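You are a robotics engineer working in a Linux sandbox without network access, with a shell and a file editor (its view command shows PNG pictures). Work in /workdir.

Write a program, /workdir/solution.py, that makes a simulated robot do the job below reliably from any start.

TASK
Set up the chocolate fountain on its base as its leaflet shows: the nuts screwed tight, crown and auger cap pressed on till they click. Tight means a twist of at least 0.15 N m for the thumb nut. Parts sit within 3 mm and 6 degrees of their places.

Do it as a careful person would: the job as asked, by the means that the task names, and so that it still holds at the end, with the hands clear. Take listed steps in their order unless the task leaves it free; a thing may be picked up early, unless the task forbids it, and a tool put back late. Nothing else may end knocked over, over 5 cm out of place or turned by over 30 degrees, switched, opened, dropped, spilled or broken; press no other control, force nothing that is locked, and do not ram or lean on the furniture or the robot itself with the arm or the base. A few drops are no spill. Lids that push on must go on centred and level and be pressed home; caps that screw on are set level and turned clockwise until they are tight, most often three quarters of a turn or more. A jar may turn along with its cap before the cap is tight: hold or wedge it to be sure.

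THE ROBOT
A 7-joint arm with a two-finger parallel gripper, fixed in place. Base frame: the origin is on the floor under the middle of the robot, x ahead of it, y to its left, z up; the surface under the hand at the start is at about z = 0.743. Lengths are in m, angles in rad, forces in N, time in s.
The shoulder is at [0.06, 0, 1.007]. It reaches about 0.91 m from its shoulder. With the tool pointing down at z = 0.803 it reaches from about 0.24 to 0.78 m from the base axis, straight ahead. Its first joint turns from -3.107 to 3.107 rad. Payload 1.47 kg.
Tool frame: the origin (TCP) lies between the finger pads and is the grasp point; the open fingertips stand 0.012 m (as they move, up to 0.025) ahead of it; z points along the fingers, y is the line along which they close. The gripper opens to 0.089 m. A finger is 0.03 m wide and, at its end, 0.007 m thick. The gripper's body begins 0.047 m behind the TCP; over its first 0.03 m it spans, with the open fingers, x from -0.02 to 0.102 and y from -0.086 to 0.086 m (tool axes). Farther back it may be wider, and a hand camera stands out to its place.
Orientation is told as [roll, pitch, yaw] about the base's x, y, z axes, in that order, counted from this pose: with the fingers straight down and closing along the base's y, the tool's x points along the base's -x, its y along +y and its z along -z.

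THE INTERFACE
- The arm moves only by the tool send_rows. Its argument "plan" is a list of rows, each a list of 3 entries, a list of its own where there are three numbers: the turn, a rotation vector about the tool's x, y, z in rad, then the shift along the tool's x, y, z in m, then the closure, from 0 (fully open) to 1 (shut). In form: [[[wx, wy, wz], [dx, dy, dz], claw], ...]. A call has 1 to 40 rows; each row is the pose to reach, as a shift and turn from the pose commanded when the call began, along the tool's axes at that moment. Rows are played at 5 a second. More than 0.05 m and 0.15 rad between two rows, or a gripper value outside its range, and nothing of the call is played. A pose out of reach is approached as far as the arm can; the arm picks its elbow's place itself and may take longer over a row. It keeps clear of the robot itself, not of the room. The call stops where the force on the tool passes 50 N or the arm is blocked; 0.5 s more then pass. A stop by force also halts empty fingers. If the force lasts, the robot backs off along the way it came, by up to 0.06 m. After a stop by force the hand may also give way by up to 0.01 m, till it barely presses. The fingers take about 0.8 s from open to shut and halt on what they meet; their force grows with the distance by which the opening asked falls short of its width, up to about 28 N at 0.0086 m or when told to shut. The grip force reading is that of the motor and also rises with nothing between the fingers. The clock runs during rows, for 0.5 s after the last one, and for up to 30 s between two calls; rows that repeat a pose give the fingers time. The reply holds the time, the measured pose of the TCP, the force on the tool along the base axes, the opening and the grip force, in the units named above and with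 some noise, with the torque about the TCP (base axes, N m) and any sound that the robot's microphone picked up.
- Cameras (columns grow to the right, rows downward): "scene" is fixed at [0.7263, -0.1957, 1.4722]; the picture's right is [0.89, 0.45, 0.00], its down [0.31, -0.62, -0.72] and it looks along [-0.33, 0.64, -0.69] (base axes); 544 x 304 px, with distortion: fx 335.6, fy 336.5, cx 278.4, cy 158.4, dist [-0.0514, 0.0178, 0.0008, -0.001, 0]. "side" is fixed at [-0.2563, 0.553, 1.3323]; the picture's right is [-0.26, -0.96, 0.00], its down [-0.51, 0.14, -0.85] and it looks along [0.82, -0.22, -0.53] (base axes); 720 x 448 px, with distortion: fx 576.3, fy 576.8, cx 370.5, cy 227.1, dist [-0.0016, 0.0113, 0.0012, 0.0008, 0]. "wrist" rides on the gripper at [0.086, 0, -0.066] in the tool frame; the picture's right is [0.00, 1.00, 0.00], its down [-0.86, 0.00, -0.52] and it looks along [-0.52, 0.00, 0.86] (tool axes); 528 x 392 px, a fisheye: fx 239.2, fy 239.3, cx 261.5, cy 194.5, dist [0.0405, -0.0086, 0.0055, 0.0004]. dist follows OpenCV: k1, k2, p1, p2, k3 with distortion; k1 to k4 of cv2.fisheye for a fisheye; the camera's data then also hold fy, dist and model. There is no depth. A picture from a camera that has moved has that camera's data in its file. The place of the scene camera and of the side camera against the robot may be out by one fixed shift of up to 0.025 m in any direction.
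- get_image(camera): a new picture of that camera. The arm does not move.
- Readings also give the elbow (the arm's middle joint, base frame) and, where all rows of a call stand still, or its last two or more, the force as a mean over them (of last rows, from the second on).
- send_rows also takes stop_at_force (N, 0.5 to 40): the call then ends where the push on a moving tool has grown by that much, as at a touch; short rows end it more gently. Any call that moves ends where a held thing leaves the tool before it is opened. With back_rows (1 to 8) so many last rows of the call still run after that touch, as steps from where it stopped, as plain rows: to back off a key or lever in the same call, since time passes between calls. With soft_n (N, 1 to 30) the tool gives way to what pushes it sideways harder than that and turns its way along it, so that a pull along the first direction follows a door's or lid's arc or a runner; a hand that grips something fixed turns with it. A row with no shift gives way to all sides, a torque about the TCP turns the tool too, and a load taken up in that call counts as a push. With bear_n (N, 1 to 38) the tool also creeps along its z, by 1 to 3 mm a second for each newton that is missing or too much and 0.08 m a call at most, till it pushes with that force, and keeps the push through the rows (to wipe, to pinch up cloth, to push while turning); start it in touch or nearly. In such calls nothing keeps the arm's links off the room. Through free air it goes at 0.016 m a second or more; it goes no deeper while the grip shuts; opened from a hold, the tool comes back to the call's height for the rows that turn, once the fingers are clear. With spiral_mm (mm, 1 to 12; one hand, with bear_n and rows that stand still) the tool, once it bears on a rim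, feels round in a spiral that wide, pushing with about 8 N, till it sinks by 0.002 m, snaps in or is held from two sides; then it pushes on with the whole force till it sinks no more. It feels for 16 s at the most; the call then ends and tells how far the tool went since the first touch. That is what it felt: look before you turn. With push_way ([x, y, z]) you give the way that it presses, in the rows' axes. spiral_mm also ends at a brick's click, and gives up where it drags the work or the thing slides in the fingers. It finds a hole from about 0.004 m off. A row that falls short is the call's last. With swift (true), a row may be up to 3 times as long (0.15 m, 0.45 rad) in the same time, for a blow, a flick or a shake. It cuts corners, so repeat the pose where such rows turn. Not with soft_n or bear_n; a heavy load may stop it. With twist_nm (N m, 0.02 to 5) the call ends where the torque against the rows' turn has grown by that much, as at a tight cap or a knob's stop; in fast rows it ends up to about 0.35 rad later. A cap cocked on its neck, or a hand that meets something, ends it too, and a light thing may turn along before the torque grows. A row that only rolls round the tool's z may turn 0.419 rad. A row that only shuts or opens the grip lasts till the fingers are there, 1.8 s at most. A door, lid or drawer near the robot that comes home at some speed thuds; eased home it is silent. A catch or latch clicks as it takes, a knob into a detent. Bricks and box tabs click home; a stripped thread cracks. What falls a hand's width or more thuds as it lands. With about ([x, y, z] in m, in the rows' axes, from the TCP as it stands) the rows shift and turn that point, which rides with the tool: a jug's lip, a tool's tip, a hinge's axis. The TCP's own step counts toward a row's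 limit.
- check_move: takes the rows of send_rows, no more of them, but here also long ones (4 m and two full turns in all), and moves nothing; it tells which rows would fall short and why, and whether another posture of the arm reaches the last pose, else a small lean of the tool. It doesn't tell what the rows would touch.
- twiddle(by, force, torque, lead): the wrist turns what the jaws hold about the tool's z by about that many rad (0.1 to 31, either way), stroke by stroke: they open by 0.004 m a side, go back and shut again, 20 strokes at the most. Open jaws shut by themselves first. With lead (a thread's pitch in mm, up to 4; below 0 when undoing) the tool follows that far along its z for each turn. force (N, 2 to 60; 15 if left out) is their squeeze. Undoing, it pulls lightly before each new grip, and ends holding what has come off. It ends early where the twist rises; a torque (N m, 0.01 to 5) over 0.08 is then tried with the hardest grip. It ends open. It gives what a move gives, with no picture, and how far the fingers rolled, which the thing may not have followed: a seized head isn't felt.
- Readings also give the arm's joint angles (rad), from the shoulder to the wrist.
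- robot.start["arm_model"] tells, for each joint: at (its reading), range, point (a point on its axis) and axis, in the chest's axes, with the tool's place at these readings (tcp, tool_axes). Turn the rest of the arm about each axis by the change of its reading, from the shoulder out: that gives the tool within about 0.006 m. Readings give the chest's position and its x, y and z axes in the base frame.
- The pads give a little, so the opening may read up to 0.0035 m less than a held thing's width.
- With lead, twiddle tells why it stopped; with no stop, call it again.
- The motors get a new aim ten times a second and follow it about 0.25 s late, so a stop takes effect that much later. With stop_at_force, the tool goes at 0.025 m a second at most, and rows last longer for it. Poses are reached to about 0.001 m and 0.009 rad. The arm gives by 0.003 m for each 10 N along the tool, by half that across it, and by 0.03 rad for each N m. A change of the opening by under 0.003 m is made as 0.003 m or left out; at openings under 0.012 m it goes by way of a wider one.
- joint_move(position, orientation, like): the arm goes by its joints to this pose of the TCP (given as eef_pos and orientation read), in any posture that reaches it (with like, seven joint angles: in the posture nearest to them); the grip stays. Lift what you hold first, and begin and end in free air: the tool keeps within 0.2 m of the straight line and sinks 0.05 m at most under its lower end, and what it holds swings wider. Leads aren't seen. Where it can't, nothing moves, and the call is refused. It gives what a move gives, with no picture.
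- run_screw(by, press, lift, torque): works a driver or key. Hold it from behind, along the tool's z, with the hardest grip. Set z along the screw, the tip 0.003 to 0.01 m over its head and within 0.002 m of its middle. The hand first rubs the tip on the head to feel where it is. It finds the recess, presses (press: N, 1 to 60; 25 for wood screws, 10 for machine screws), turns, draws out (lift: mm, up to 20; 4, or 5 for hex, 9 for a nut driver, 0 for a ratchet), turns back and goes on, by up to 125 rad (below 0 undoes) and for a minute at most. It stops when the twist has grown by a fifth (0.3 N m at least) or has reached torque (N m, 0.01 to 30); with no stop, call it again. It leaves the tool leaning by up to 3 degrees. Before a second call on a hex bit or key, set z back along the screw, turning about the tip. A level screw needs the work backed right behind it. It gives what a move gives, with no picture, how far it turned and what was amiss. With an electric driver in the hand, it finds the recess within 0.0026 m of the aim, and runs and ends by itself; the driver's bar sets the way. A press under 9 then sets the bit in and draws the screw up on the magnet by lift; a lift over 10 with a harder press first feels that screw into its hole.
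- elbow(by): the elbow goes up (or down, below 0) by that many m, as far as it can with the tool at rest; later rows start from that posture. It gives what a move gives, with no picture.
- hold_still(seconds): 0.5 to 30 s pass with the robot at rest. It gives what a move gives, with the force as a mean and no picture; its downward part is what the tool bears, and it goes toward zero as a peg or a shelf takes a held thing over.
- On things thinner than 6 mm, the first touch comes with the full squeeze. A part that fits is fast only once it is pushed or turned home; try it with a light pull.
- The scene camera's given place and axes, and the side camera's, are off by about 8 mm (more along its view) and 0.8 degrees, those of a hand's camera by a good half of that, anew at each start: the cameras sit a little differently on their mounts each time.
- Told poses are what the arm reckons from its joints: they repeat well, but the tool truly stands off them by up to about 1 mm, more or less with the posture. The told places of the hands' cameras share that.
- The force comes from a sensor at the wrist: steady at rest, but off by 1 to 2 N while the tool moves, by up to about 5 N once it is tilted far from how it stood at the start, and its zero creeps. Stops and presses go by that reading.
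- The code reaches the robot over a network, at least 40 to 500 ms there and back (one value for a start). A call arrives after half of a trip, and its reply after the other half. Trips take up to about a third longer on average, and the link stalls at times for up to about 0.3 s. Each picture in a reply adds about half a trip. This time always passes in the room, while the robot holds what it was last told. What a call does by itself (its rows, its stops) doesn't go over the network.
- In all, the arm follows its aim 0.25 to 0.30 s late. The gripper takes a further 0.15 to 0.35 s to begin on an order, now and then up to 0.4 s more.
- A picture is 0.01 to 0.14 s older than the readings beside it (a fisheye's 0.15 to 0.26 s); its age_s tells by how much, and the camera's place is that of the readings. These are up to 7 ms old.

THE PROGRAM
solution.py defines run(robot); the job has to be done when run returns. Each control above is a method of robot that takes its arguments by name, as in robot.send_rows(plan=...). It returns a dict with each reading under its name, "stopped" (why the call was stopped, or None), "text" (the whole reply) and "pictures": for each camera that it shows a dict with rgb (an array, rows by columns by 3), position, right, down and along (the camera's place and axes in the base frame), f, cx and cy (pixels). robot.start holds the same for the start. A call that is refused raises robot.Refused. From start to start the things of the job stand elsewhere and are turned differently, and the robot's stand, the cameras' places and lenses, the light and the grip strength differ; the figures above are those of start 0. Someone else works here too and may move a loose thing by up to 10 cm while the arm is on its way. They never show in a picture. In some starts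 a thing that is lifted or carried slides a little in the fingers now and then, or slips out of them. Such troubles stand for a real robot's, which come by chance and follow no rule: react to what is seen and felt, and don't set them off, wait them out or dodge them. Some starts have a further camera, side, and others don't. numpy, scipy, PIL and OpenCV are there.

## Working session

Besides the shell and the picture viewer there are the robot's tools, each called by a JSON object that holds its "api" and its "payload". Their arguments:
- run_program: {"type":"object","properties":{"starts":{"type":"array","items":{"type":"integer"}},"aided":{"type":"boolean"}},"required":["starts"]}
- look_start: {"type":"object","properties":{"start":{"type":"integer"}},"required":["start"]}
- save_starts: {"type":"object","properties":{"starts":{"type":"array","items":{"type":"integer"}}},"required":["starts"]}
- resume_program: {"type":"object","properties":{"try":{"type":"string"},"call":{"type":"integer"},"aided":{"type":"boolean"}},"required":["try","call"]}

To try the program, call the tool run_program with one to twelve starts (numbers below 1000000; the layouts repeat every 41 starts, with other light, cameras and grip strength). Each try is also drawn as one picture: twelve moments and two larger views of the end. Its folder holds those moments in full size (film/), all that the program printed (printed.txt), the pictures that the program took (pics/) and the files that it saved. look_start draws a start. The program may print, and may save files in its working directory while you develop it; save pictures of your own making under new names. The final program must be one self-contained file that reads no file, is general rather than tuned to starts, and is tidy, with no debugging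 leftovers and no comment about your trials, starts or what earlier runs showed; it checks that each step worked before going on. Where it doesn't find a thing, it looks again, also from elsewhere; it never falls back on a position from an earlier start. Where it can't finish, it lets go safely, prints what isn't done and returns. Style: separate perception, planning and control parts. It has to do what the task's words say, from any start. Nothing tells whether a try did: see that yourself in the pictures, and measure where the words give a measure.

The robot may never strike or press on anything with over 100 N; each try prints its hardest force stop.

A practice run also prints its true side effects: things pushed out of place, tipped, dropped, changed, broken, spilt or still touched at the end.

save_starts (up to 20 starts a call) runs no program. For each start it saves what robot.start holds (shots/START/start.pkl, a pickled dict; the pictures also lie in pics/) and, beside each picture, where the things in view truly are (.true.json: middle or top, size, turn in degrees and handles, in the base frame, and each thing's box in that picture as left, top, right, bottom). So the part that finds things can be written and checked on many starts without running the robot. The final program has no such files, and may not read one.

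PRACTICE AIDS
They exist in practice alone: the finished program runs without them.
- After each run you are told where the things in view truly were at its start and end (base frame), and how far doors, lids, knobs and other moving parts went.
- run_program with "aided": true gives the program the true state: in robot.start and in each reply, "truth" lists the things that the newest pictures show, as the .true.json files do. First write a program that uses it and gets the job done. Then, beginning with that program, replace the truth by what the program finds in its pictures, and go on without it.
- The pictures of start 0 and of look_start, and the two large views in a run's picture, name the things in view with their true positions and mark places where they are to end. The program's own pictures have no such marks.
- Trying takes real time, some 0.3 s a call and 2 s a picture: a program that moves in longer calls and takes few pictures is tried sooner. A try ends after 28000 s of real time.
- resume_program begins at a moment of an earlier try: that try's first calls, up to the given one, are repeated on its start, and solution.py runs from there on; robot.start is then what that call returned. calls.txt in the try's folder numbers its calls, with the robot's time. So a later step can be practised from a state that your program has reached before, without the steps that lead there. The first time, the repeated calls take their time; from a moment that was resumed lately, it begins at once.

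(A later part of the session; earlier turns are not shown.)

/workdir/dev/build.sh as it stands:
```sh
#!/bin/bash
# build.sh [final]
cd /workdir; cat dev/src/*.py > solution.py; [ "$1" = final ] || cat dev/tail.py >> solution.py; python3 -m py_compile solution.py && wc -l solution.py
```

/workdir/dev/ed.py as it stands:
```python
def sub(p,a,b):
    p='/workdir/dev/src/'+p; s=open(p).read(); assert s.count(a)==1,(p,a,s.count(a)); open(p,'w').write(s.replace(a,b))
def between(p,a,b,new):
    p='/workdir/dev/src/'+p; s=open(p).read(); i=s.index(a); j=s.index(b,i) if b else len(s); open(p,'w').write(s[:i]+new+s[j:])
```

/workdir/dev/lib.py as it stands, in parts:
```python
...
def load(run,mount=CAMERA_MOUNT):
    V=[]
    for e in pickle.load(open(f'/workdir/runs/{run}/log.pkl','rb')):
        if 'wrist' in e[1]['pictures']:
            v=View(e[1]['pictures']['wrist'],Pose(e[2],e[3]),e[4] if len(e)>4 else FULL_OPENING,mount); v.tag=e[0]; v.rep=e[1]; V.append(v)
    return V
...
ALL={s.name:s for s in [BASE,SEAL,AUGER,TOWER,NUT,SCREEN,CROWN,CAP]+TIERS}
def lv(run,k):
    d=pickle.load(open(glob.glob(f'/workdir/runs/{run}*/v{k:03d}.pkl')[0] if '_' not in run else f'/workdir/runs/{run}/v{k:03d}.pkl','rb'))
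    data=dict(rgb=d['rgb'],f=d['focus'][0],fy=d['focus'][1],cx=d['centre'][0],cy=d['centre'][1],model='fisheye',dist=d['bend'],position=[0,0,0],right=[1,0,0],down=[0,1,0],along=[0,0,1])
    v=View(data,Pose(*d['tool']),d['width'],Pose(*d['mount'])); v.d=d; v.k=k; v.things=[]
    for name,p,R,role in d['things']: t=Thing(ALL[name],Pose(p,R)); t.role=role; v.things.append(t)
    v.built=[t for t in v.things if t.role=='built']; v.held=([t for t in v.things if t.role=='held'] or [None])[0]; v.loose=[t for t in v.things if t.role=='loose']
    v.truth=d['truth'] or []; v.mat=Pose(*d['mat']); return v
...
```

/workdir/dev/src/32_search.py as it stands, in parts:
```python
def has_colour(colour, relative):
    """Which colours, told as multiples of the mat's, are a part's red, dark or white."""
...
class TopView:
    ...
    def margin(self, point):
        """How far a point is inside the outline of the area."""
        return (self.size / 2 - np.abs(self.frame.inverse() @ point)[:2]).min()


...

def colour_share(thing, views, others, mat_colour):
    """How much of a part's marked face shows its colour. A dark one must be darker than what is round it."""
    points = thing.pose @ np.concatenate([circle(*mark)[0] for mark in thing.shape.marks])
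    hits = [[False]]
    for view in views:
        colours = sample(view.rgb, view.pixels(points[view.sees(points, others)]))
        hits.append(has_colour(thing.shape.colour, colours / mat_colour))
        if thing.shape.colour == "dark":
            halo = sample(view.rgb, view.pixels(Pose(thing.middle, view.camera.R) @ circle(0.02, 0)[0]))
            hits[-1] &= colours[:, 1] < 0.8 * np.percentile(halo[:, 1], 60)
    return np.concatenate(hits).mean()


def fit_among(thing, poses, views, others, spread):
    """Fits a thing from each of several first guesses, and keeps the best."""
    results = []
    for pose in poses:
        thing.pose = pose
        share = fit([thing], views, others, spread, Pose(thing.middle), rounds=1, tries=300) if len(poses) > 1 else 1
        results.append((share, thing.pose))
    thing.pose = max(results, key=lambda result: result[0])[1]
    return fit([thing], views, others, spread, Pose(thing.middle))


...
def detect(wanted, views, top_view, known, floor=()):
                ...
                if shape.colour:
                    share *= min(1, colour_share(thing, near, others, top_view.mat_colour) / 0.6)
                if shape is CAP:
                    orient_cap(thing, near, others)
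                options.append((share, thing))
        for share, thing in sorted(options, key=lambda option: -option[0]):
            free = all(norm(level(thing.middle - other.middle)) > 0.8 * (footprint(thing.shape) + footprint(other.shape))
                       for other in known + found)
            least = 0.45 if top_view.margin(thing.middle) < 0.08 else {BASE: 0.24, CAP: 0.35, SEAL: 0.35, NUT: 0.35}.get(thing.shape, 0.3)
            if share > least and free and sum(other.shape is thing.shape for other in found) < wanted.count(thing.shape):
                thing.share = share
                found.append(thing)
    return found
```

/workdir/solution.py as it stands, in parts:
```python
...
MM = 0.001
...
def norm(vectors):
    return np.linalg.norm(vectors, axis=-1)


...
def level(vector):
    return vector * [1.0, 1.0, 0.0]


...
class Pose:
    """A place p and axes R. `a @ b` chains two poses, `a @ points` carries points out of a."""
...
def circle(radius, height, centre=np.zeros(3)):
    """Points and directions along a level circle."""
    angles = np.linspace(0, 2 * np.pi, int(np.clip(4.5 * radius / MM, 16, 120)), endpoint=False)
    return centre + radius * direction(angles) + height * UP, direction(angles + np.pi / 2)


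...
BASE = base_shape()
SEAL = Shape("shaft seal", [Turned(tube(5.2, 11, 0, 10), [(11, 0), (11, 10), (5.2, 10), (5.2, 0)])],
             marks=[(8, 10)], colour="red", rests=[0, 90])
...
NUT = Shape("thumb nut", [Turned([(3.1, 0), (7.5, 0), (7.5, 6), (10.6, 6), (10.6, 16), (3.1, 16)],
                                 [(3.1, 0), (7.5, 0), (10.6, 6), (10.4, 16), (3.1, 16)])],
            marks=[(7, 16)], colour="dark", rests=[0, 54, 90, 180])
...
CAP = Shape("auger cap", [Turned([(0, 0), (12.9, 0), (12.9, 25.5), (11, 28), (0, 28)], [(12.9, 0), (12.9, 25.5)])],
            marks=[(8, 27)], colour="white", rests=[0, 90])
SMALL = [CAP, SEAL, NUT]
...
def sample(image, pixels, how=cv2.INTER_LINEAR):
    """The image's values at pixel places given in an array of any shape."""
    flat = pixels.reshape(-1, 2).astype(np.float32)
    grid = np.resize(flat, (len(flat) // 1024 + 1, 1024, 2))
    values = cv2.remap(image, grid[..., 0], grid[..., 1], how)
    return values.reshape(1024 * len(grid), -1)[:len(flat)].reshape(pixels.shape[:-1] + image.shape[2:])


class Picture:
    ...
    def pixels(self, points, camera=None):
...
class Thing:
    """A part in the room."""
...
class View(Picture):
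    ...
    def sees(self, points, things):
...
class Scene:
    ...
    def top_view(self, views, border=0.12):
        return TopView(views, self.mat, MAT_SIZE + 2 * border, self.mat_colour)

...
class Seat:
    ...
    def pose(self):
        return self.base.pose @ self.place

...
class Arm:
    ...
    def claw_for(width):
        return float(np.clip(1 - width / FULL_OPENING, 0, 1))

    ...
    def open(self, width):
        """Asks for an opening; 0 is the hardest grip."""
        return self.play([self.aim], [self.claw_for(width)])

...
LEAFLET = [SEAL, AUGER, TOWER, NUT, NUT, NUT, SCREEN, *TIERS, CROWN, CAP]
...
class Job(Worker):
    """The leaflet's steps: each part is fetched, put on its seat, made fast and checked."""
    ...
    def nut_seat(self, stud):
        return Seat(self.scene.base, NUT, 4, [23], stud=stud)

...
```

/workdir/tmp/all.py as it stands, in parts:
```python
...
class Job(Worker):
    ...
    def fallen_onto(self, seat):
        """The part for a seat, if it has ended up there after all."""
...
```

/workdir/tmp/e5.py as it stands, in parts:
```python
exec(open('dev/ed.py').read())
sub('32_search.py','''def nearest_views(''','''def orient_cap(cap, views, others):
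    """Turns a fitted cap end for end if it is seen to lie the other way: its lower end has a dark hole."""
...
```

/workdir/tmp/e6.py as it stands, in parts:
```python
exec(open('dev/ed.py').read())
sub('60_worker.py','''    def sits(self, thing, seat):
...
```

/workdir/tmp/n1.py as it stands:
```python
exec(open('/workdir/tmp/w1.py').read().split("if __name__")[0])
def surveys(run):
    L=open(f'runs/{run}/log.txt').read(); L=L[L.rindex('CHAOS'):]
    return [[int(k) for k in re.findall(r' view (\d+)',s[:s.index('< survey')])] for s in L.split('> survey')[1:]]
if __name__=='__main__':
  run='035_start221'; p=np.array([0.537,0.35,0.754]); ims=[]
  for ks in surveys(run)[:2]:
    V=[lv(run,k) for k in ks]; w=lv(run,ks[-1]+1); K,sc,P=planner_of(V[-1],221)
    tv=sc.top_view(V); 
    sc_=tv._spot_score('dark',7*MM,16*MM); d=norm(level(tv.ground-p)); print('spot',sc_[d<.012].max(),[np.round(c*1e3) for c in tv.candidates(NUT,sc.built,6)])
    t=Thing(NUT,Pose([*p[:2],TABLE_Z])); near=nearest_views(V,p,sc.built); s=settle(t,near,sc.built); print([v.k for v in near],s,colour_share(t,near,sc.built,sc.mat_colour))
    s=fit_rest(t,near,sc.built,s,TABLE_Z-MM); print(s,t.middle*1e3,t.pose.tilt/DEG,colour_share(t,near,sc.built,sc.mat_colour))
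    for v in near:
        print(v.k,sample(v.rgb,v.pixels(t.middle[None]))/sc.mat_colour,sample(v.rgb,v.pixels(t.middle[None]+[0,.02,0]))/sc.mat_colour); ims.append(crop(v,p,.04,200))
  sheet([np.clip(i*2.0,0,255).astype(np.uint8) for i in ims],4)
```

View /workdir/tmp/a.png

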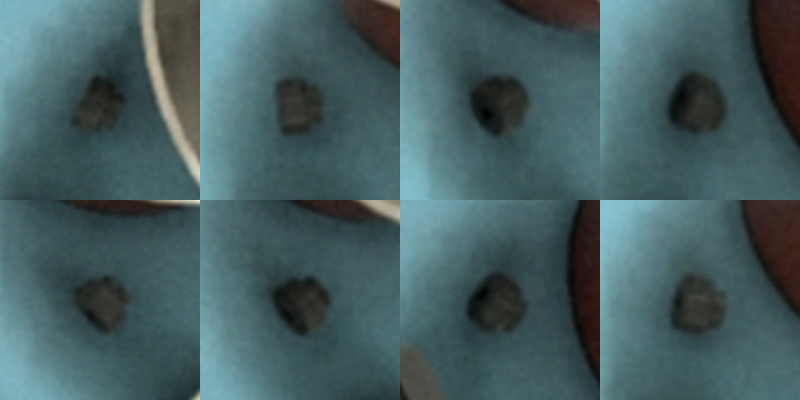

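```bash
cd /workdir && cat > tmp/e7.py <<'E'
exec(open('dev/ed.py').read())
between('32_search.py','def colour_share(','def fit_among(','''def colour_share(thing, views, others, mat_colour):
    """How much of a part's marked face, or of a toppled part's middle, shows its colour.

    A dark one must be darker than what is round it.
    """
    face = thing.pose @ np.concatenate([circle(*mark)[0] for mark in thing.shape.marks])
    hits = [[False]]
    for view in views:
        facing = Pose(thing.middle, view.camera.R)
        points = facing @ circle(4.5 * MM, 0)[0] if thing.toppled else face
        colours = sample(view.rgb, view.pixels(points[view.sees(points, others)]))
        hits.append(has_colour(thing.shape.colour, colours / mat_colour))
        if thing.shape.colour == "dark":
            halo = sample(view.rgb, view.pixels(facing @ circle(0.02, 0)[0]))
            hits[-1] &= colours[:, 1] < 0.8 * np.percentile(halo[:, 1], 60)
    return np.concatenate(hits).mean()


''')
sub('32_search.py','''            least = 0.45 if top_view.margin(thing.middle) < 0.08 else {BASE: 0.24, CAP: 0.35, SEAL: 0.35, NUT: 0.35}.get(thing.shape, 0.3)
''','''            least = 0.24 if thing.shape is BASE else 0.35 if thing.shape in SMALL and not thing.toppled else 0.3
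            if top_view.margin(thing.middle) < 0.08:
                least = 0.45
''')
E
python3 tmp/e7.py; python3 tmp/n1.py | grep -v '^[0-9][0-9] ' | head; cat > dev/resume.py <<'E'
# resume.py RUN_startN view stop_after : builds a solution.py that goes on from the state logged with that view
import sys,subprocess
exec(open('/workdir/dev/lib.py').read())
run,k,stop=sys.argv[1],int(sys.argv[2]),int(sys.argv[3]); v=lv(run,k); n=int(run.split('start')[1])
s=pickle.load(open(f'/workdir/shots/{n%41}/start.pkl','rb')) if os.path.exists(f'/workdir/shots/{n%41}/start.pkl') else None
subprocess.run(['/workdir/dev/build.sh']); P=lambda p:f'Pose({p.p.tolist()},{p.R.tolist()})'
open('/workdir/solution.py','a').write(f'''
_init=Job.__init__; _fit_next=Job.fit_next
def _init2(s,robot):
    for key,value in {({k:s[k] for k in ('arm_model','chest position','chest axes')})!r}.items(): robot.start.setdefault(key,value)
    _init(s,robot); ALL={{x.name:x for x in [BASE]+LEAFLET}}
    s.mount={P(Pose(*v.d['mount']))}; s.calibrated=True; s.scene.mat={P(v.mat)}; s.scene.mat_colour=np.array({v.d['mat_colour'].tolist()})
    s.scene.built=[{','.join(f'Thing(ALL[{t.shape.name!r}],{P(t.pose)})' for t in v.built)}]
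    s.left=s.left[len(s.scene.built)-1:]; s.arm.claw=s.arm.claw_for(s.arm.width)
    s.open_studs=[a for a in s.open_studs if not any(t.shape is NUT and norm(level(t.pose.p-s.nut_seat(a).pose.p))<.01 for t in s.scene.built)]
def _fit_next2(s):
    if 13-len(s.left)>={stop} or s.setbacks>5: print('stop at',13-len(s.left)); s.left=[]; return
    _fit_next(s)
Job.__init__=_init2; Job.fit_next=_fit_next2
''')
print('call',v.d['call'],[t.shape.name for t in v.built])
E
ls shots | wc -l; for r in 206 209 212 221; do grep -A12 CHAOS runs/035_start$r/log.txt | grep -E "CHAOS|< recover" | sed 's/  */ /g' | tail -2; grep -A400 CHAOS runs/035_start$r/log.txt | grep -E -A8 "> survey" | grep -E "survey|view" | head -2| cut -c1-50; done; python3 -c "
import pickle; s=pickle.load(open('shots/1/start.pkl','rb')); print(list(s)); print(s['chest position'])"
```

```text
spot 0.5978638 [array([535., 347., 743.]), array([673.,  49., 743.]), array([783.,   4., 743.]), array([789.,  -8., 743.]), array([661.,  53., 743.]), array([906.,  38., 743.])]
[80, 74, 77, 73] 0.2803563406896282 0.912
0.3578058781578576 [536.36 348.4  753.27] 91.5081107701669 0.9876543209876543
spot 0.6176009 [array([535., 347., 743.]), array([787.,  -4., 743.]), array([761., 519., 743.]), array([904.,  36., 743.]), array([735., -58., 743.]), array([787.,   9., 743.])]
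[90, 87, 88, 83] 0.3344444348123005 0.912
0.36939882032495963 [536.74 348.14 752.61] 91.05071966375557 0.9876543209876543
30
 933 2001.9 CHAOS ('auger cap', 1) 4 of 15
 937 2008.2 < recover cpu0
  68  147.6   > survey [shaft seal auger tower thu
  71  154.9    view 16
 37 90.0 CHAOS ('shaft seal', 13) 6 of 11
  53  126.4   > survey [shaft seal auger tower thu
  57  133.5    view 12
 63 177.7 CHAOS ('shaft seal', 13) 5 of 11
  80  211.6   > survey [shaft seal auger tower thu
  84  222.1    view 18
 424 936.6 CHAOS ('thumb nut', 9) 10 of 27
 428 942.7 < recover cpu0
  61  134.0   > survey [shaft seal auger tower thu
  65  141.5    view 13
['stopped', 'text', 'time_s', 'eef_pos', 'orientation', 'wrist_force', 'torque', 'gripper_width', 'grip_force', 'joint angles', 'elbow', 'chest position', 'chest axes', 'pictures', 'arm_model']
[0.0, -0.0, 1.0068]
```

```bash
cd /workdir && python3 dev/resume.py 035_start209 12 1
```

```text
2600 solution.py
call 57 ['base']
```

{"api": "resume_program", "payload": {"try": "035_start209", "call": 53, "aided": true}}

```text
start 209: the program ran to its end; ended at 324 s after 90 calls; force stops 0; side effects: none; picture: runs/036_start209/film.png
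truly, at the start (base frame, m): fountain base middle [0.55, -0.107, 0.791], turned -90.0 degrees; shaft seal middle [0.505, 0.126, 0.748], turned -178.0 degrees; fountain auger middle [0.47, 0.033, 0.824], turned -90.0 degrees; fountain tower middle [0.644, 0.137, 0.821], turned -75.0 degrees; crumb screen middle [0.365, 0.111, 0.755], turned -90.0 degrees; largest tier middle [0.573, -0.335, 0.756], turned -90.0 degrees; large tier middle [0.318, -0.324, 0.756], turned 94.0 degrees; small tier middle [0.448, -0.298, 0.756], turned -93.0 degrees; smallest tier middle [0.378, -0.193, 0.756], turned -99.0 degrees; thumb nut middle [0.544, 0.074, 0.751], turned 97.0 degrees; thumb nut middle [0.306, -0.206, 0.751], turned 32.0 degrees; thumb nut middle [0.412, -0.097, 0.751], turned -77.0 degrees; fountain crown middle [0.404, -0.009, 0.754], turned -67.0 degrees; auger cap middle [0.342, -0.087, 0.757], turned 64.0 degrees; lantern cell middle [0.418, -0.468, 0.774], turned -90.0 degrees; lantern cell middle [0.35, -0.468, 0.774], turned -90.0 degrees
truly, at the end (base frame, m): fountain base middle [0.55, -0.107, 0.791], turned -90.0 degrees; shaft seal middle [0.551, -0.107, 0.82], turned 172.0 degrees; fountain auger middle [0.47, 0.033, 0.824], turned -90.0 degrees; fountain tower middle [0.644, 0.137, 0.821], turned -75.0 degrees; crumb screen middle [0.365, 0.111, 0.755], turned -90.0 degrees; largest tier middle [0.573, -0.335, 0.756], turned -90.0 degrees; large tier middle [0.318, -0.324, 0.756], turned 94.0 degrees; small tier middle [0.448, -0.298, 0.756], turned -93.0 degrees; smallest tier middle [0.378, -0.193, 0.756], turned -99.0 degrees; thumb nut middle [0.544, 0.074, 0.751], turned 97.0 degrees; thumb nut middle [0.306, -0.206, 0.751], turned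 32.0 degrees; thumb nut middle [0.412, -0.097, 0.751], turned -77.0 degrees; fountain crown middle [0.404, -0.009, 0.754], turned -67.0 degrees; auger cap middle [0.342, -0.087, 0.757], turned 64.0 degrees; chocolate fountain leaflet middle [0.814, -0.213, 0.873], turned -82.0 degrees; lantern cell middle [0.418, -0.468, 0.774], turned -90.0 degrees
Once more: the fingers did not close well on the shaft seal.
stop at 1
time 323.8 calls 90 views 17
```

```bash
cd /workdir && python3 dev/resume.py 035_start212 18 1
```

```text
2600 solution.py
call 84 ['base']
```

{"api": "resume_program", "payload": {"try": "035_start212", "call": 80, "aided": true}}

```text
start 212: the program ran to its end; ended at 373 s after 84 calls; force stops 0; side effects: none; picture: runs/037_start212/film.png
truly, at the start (base frame, m): fountain base middle [0.55, -0.107, 0.791], turned -90.0 degrees; shaft seal middle [0.327, -0.094, 0.748], turned -83.0 degrees; fountain auger middle [0.47, 0.033, 0.824], turned -90.0 degrees; fountain tower middle [0.627, 0.07, 0.822], turned -101.0 degrees; crumb screen middle [0.354, 0.107, 0.755], turned -89.0 degrees; largest tier middle [0.638, -0.314, 0.756], turned -7.0 degrees; large tier middle [0.353, -0.343, 0.756], turned -90.0 degrees; small tier middle [0.488, -0.281, 0.756], turned -160.0 degrees; smallest tier middle [0.356, -0.191, 0.756], turned 10.0 degrees; thumb nut middle [0.427, -0.193, 0.751], turned 62.0 degrees; thumb nut middle [0.468, -0.367, 0.751], turned -59.0 degrees; thumb nut middle [0.462, 0.092, 0.751], turned -126.0 degrees; fountain crown middle [0.394, -0.082, 0.754], turned -83.0 degrees; auger cap middle [0.286, -0.258, 0.757], turned -96.0 degrees
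truly, at the end (base frame, m): fountain base middle [0.579, -0.098, 0.791], turned -90.0 degrees; shaft seal middle [0.58, -0.098, 0.82], turned -68.0 degrees; fountain auger middle [0.47, 0.033, 0.824], turned -90.0 degrees; fountain tower middle [0.627, 0.07, 0.822], turned -101.0 degrees; crumb screen middle [0.354, 0.107, 0.755], turned -89.0 degrees; largest tier middle [0.638, -0.314, 0.756], turned -7.0 degrees; large tier middle [0.353, -0.343, 0.756], turned -90.0 degrees; small tier middle [0.488, -0.281, 0.756], turned -160.0 degrees; smallest tier middle [0.356, -0.191, 0.756], turned 10.0 degrees; thumb nut middle [0.427, -0.193, 0.751], turned 62.0 degrees; thumb nut middle [0.468, -0.367, 0.751], turned -59.0 degrees; thumb nut middle [0.462, 0.092, 0.751], turned -126.0 degrees; fountain crown middle [0.394, -0.082, 0.754], turned -83.0 degrees; auger cap middle [0.286, -0.258, 0.757], turned -96.0 degrees; chocolate fountain leaflet middle [0.861, -0.112, 0.873], turned -90.0 degrees
stop at 1
time 373.0 calls 84 views 12
```

```bash
cd /workdir && python3 dev/resume.py 035_start206 132 13
```

```text
2600 solution.py
call 941 ['base', 'shaft seal', 'auger', 'tower', 'thumb nut', 'thumb nut', 'thumb nut', 'crumb screen', 'largest tier', 'large tier', 'small tier', 'smallest tier', 'crown']
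```

{"api": "resume_program", "payload": {"try": "035_start206", "call": 937, "aided": true}}

```text
start 206: the program ran to its end; ended at 2268 s after 138 calls; force stops 0; side effects: none; picture: runs/038_start206/film.png
truly, at the start (base frame, m): fountain base middle [0.61, 0.391, 0.791], turned -47.0 degrees; shaft seal middle [0.441, 0.636, 0.748], turned -51.0 degrees; fountain auger middle [0.451, 0.426, 0.824], turned -45.0 degrees; fountain tower middle [0.543, 0.601, 0.822], turned -141.0 degrees; crumb screen middle [0.319, 0.402, 0.755], turned -45.0 degrees; largest tier middle [0.784, 0.239, 0.756], turned -45.0 degrees; large tier middle [0.634, 0.078, 0.756], turned -45.0 degrees; small tier middle [0.655, 0.204, 0.756], turned -45.0 degrees; smallest tier middle [0.552, 0.236, 0.756], turned -49.0 degrees; thumb nut middle [0.499, 0.479, 0.751], turned 37.0 degrees; thumb nut middle [0.459, 0.25, 0.751], turned -1.0 degrees; thumb nut middle [0.594, 0.159, 0.751], turned -149.0 degrees; fountain crown middle [0.438, 0.316, 0.754], turned 47.0 degrees; auger cap middle [0.547, 0.119, 0.757], turned -28.0 degrees; lantern cell middle [0.72, -0.013, 0.774], turned -45.0 degrees
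truly, at the end (base frame, m): fountain base middle [0.59, 0.393, 0.791], turned -46.0 degrees; shaft seal middle [0.59, 0.393, 0.82], turned -91.0 degrees; fountain auger middle [0.59, 0.393, 0.906], turned -47.0 degrees; fountain tower middle [0.593, 0.382, 0.894], turned -167.0 degrees; crumb screen middle [0.591, 0.393, 0.827], turned -62.0 degrees; largest tier middle [0.59, 0.393, 0.865], turned -21.0 degrees; large tier middle [0.591, 0.393, 0.894], turned -21.0 degrees; small tier middle [0.591, 0.393, 0.921], turned -19.0 degrees; smallest tier middle [0.59, 0.393, 0.947], turned -33.0 degrees; thumb nut middle [0.601, 0.345, 0.827], turned 109.0 degrees; thumb nut middle [0.543, 0.407, 0.827], turned 176.0 degrees; thumb nut middle [0.625, 0.427, 0.827], turned -111.0 degrees; fountain crown middle [0.591, 0.393, 0.975], turned 44.0 degrees; auger cap middle [0.591, 0.393, 0.986], turned 46.0 degrees; chocolate fountain leaflet middle [0.798, 0.612, 0.873], turned -45.0 degrees
time 2268.0 calls 138 views 27
```

```bash
cd /workdir && cp -r dev/src dev/src_038
dev/build.sh final; W=150 dev/L 036_start209 | grep -vE "come_down|fit_fountain|> survey|recover|> release|< put_down|lower_to" | head -24; echo; W=150 dev/L 038_start206 | grep -vE "come_down|fit_fountain|close_on|> survey|recover|> release|< put_down|lower_to" | head -30
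```

```text
2522 solution.py
 0 0.0 > fit_next
 18 155.3 < survey [<base [ 550.1 -106.4 814.9] t0.0 y-0.3 s0.00> <tower [629.7 134.3 741.6] t2.6 y15.1 s0.75> <crumb screen [364.9 111.6 743.3]
 18 155.3 > pick <shaft seal [541.4 -53.6 814.9] t0.7 s0.88> seat[ 550.1 -106.4 814.9]
 21 182.7 = refit <shaft seal [541.4 -53.6 814.9] t0.7 s0.88> -> <shaft seal [542. -53.9 814.9] t0.3 s0.81> True
 24 186.8 = refit <shaft seal [542. -53.9 814.9] t0.3 s0.81> -> <shaft seal [541.9 -53.8 815.1] t0.8 s0.63> True
 26 191.9 > close_on <<run_path>.Grip object at 0x7f21dcc04830>
 28 197.5 < close_on False cpu0
 29 199.8 TROUBLE pick the fingers did not close well on the shaft seal
 32 204.4 > fit_next
 49 231.6 < survey [<base [ 549.9 -106.5 814.7] t0.0 y-0.2 s0.00> <tower [629.7 134.3 741.5] t2.5 y15.0 s0.75> <crumb screen [364.9 111.7 743.2]
 49 231.6 > fallen_onto seat[ 549.9 -106.5 814.7]
 49 231.6 < fallen_onto cpu0
 49 231.6 > pick <shaft seal [536.4 -53.1 814.8] t1.2 s0.85> seat[ 549.9 -106.5 814.7]
 52 261.4 = refit <shaft seal [536.4 -53.1 814.8] t1.2 s0.85> -> <shaft seal [536.3 -53.7 814.9] t0.5 s0.74> True
 55 266.8 = refit <shaft seal [536.3 -53.7 814.9] t0.5 s0.74> -> <shaft seal [536.5 -53.7 815.2] t0.3 s0.62> True
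 57 271.5 > close_on <<run_path>.Grip object at 0x7f21dcc04830>
 59 276.4 < close_on True cpu0
 62 279.6 = fit_held <shaft seal [536.8 -53.5 855.9] t0.2 s0.62> -> <shaft seal [536.8 -53.5 855.8] t0.5 s0.52> 0.5211
 62 279.6 > lift_clear
 63 281.0 < lift_clear cpu0
 63 281.0 > bring seat[ 549.9 -106.5 814.7]
 67 285.5 = fit_held <shaft seal [ 549.8 -107. 844.6] t0.3 s0.52> -> <shaft seal [ 549.8 -107.1 844.5] t0.3 s0.54> 0.5374
 71 292.4 > press [0.5499, -0.1075, 0.8384] 23 
 84 316.1 < press True cpu0

 0 0.0 > fit_next
 19 2040.7 < survey [<base [590.2 394.2 814.9] t0.0 y43.4 s0.00> <shaft seal [590.2 394.2 814.9] t0.0 s0.00> <auger [590.2 394.2 824.9] t0.0 y-51.
 19 2040.7 > pick <auger cap [496.3 128.2 769.3] t178.2 s0.74> seat[590.2 394.2 972.2]
 23 2056.3 = refit <auger cap [496.3 128.2 769.3] t178.2 s0.74> -> <auger cap [496.3 126.7 769.4] t174.5 s0.59> True
 26 2060.4 = refit <auger cap [496.3 126.7 769.4] t174.5 s0.59> -> <auger cap [496.1 126.4 769.6] t174.9 s0.39> True
 32 2070.0 = fit_held <auger cap [496. 126.2 809.4] t174.9 s0.39> -> <auger cap [496.5 130.2 809.9] t171.0 s0.53> 0.5345
 32 2070.0 > put_down
 55 2118.5 < survey [<base [589.7 394.1 814.5] t0.0 y43.4 s0.00> <shaft seal [589.7 394.1 814.5] t0.0 s0.00> <auger [589.7 394.1 824.5] t0.0 y-51.
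 55 2118.5 > pick <auger cap [481.1 245.7 751.3] t75.6 s0.58> seat[589.7 394.1 971.8]
 59 2134.1 = refit <auger cap [481.1 245.7 751.3] t75.6 s0.58> -> <auger cap [481.9 245.7 751.9] t76.1 s0.73> True
 63 2139.0 = refit <auger cap [481.9 245.7 751.9] t76.1 s0.73> -> <auger cap [481.2 246.2 754. ] t77.6 s0.43> True
 69 2148.2 = fit_held <auger cap [481. 245.9 793.8] t77.6 s0.43> -> <auger cap [481.9 245.6 794.2] t73.6 s0.47> 0.4671
 69 2148.2 > put_down
 90 2190.1 < survey [<base [589.7 394.1 814.5] t0.0 y43.4 s0.00> <shaft seal [589.7 394.1 814.5] t0.0 s0.00> <auger [589.7 394.1 824.5] t0.0 y-51.
 90 2190.1 > pick <auger cap [473.8 249.9 743. ] t0.4 s0.76> seat[589.7 394.1 971.8]
 93 2203.0 = refit <auger cap [473.8 249.9 743. ] t0.4 s0.76> -> <auger cap [474. 250.3 743. ] t1.2 s0.93> True
 96 2206.9 = refit <auger cap [474. 250.3 743. ] t1.2 s0.93> -> <auger cap [473.6 250.3 743.3] t1.7 s0.85> True
 102 2216.2 = fit_held <auger cap [474. 250.6 783.3] t1.8 s0.85> -> <auger cap [473.4 251.2 783.4] t2.3 s0.70> 0.6952
 102 2216.2 > bring seat[589.7 394.1 971.8]
 106 2223.1 = fit_held <auger cap [590.2 394.1 992.9] t0.2 s0.70> -> <auger cap [590.4 394.2 992.8] t0.2 s0.70> 0.6999
 110 2230.1 > click_on <auger cap [590.2 394.3 974.1] t0.2 s0.70> seat[590.4 394.5 972.5] 0.0300
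 112 2231.2 > press [0.5903, 0.3943, 1.0029] 43 
 132 2260.7 < press True cpu0
 134 2263.9 < click_on cpu1
 134 2263.9 > sits <auger cap [590.3 394.3 972.9] t0.0 s0.70> seat[590.3 394.3 972.9]
 136 2265.1 = fit_seated <auger cap [590.3 394.3 972.9] t0.0 s0.70> -> <auger cap [590.3 394.1 972.7] t0.3 s0.95> 0.9482
 136 2265.1 < sits True cpu0
 136 2265.1 < fit_next DONE 13 cpu32
 136 2265.1 > withdraw
 138 2268.0 < withdraw cpu0
```

```bash
cd /workdir && dev/build.sh
```

```text
2600 solution.py
```

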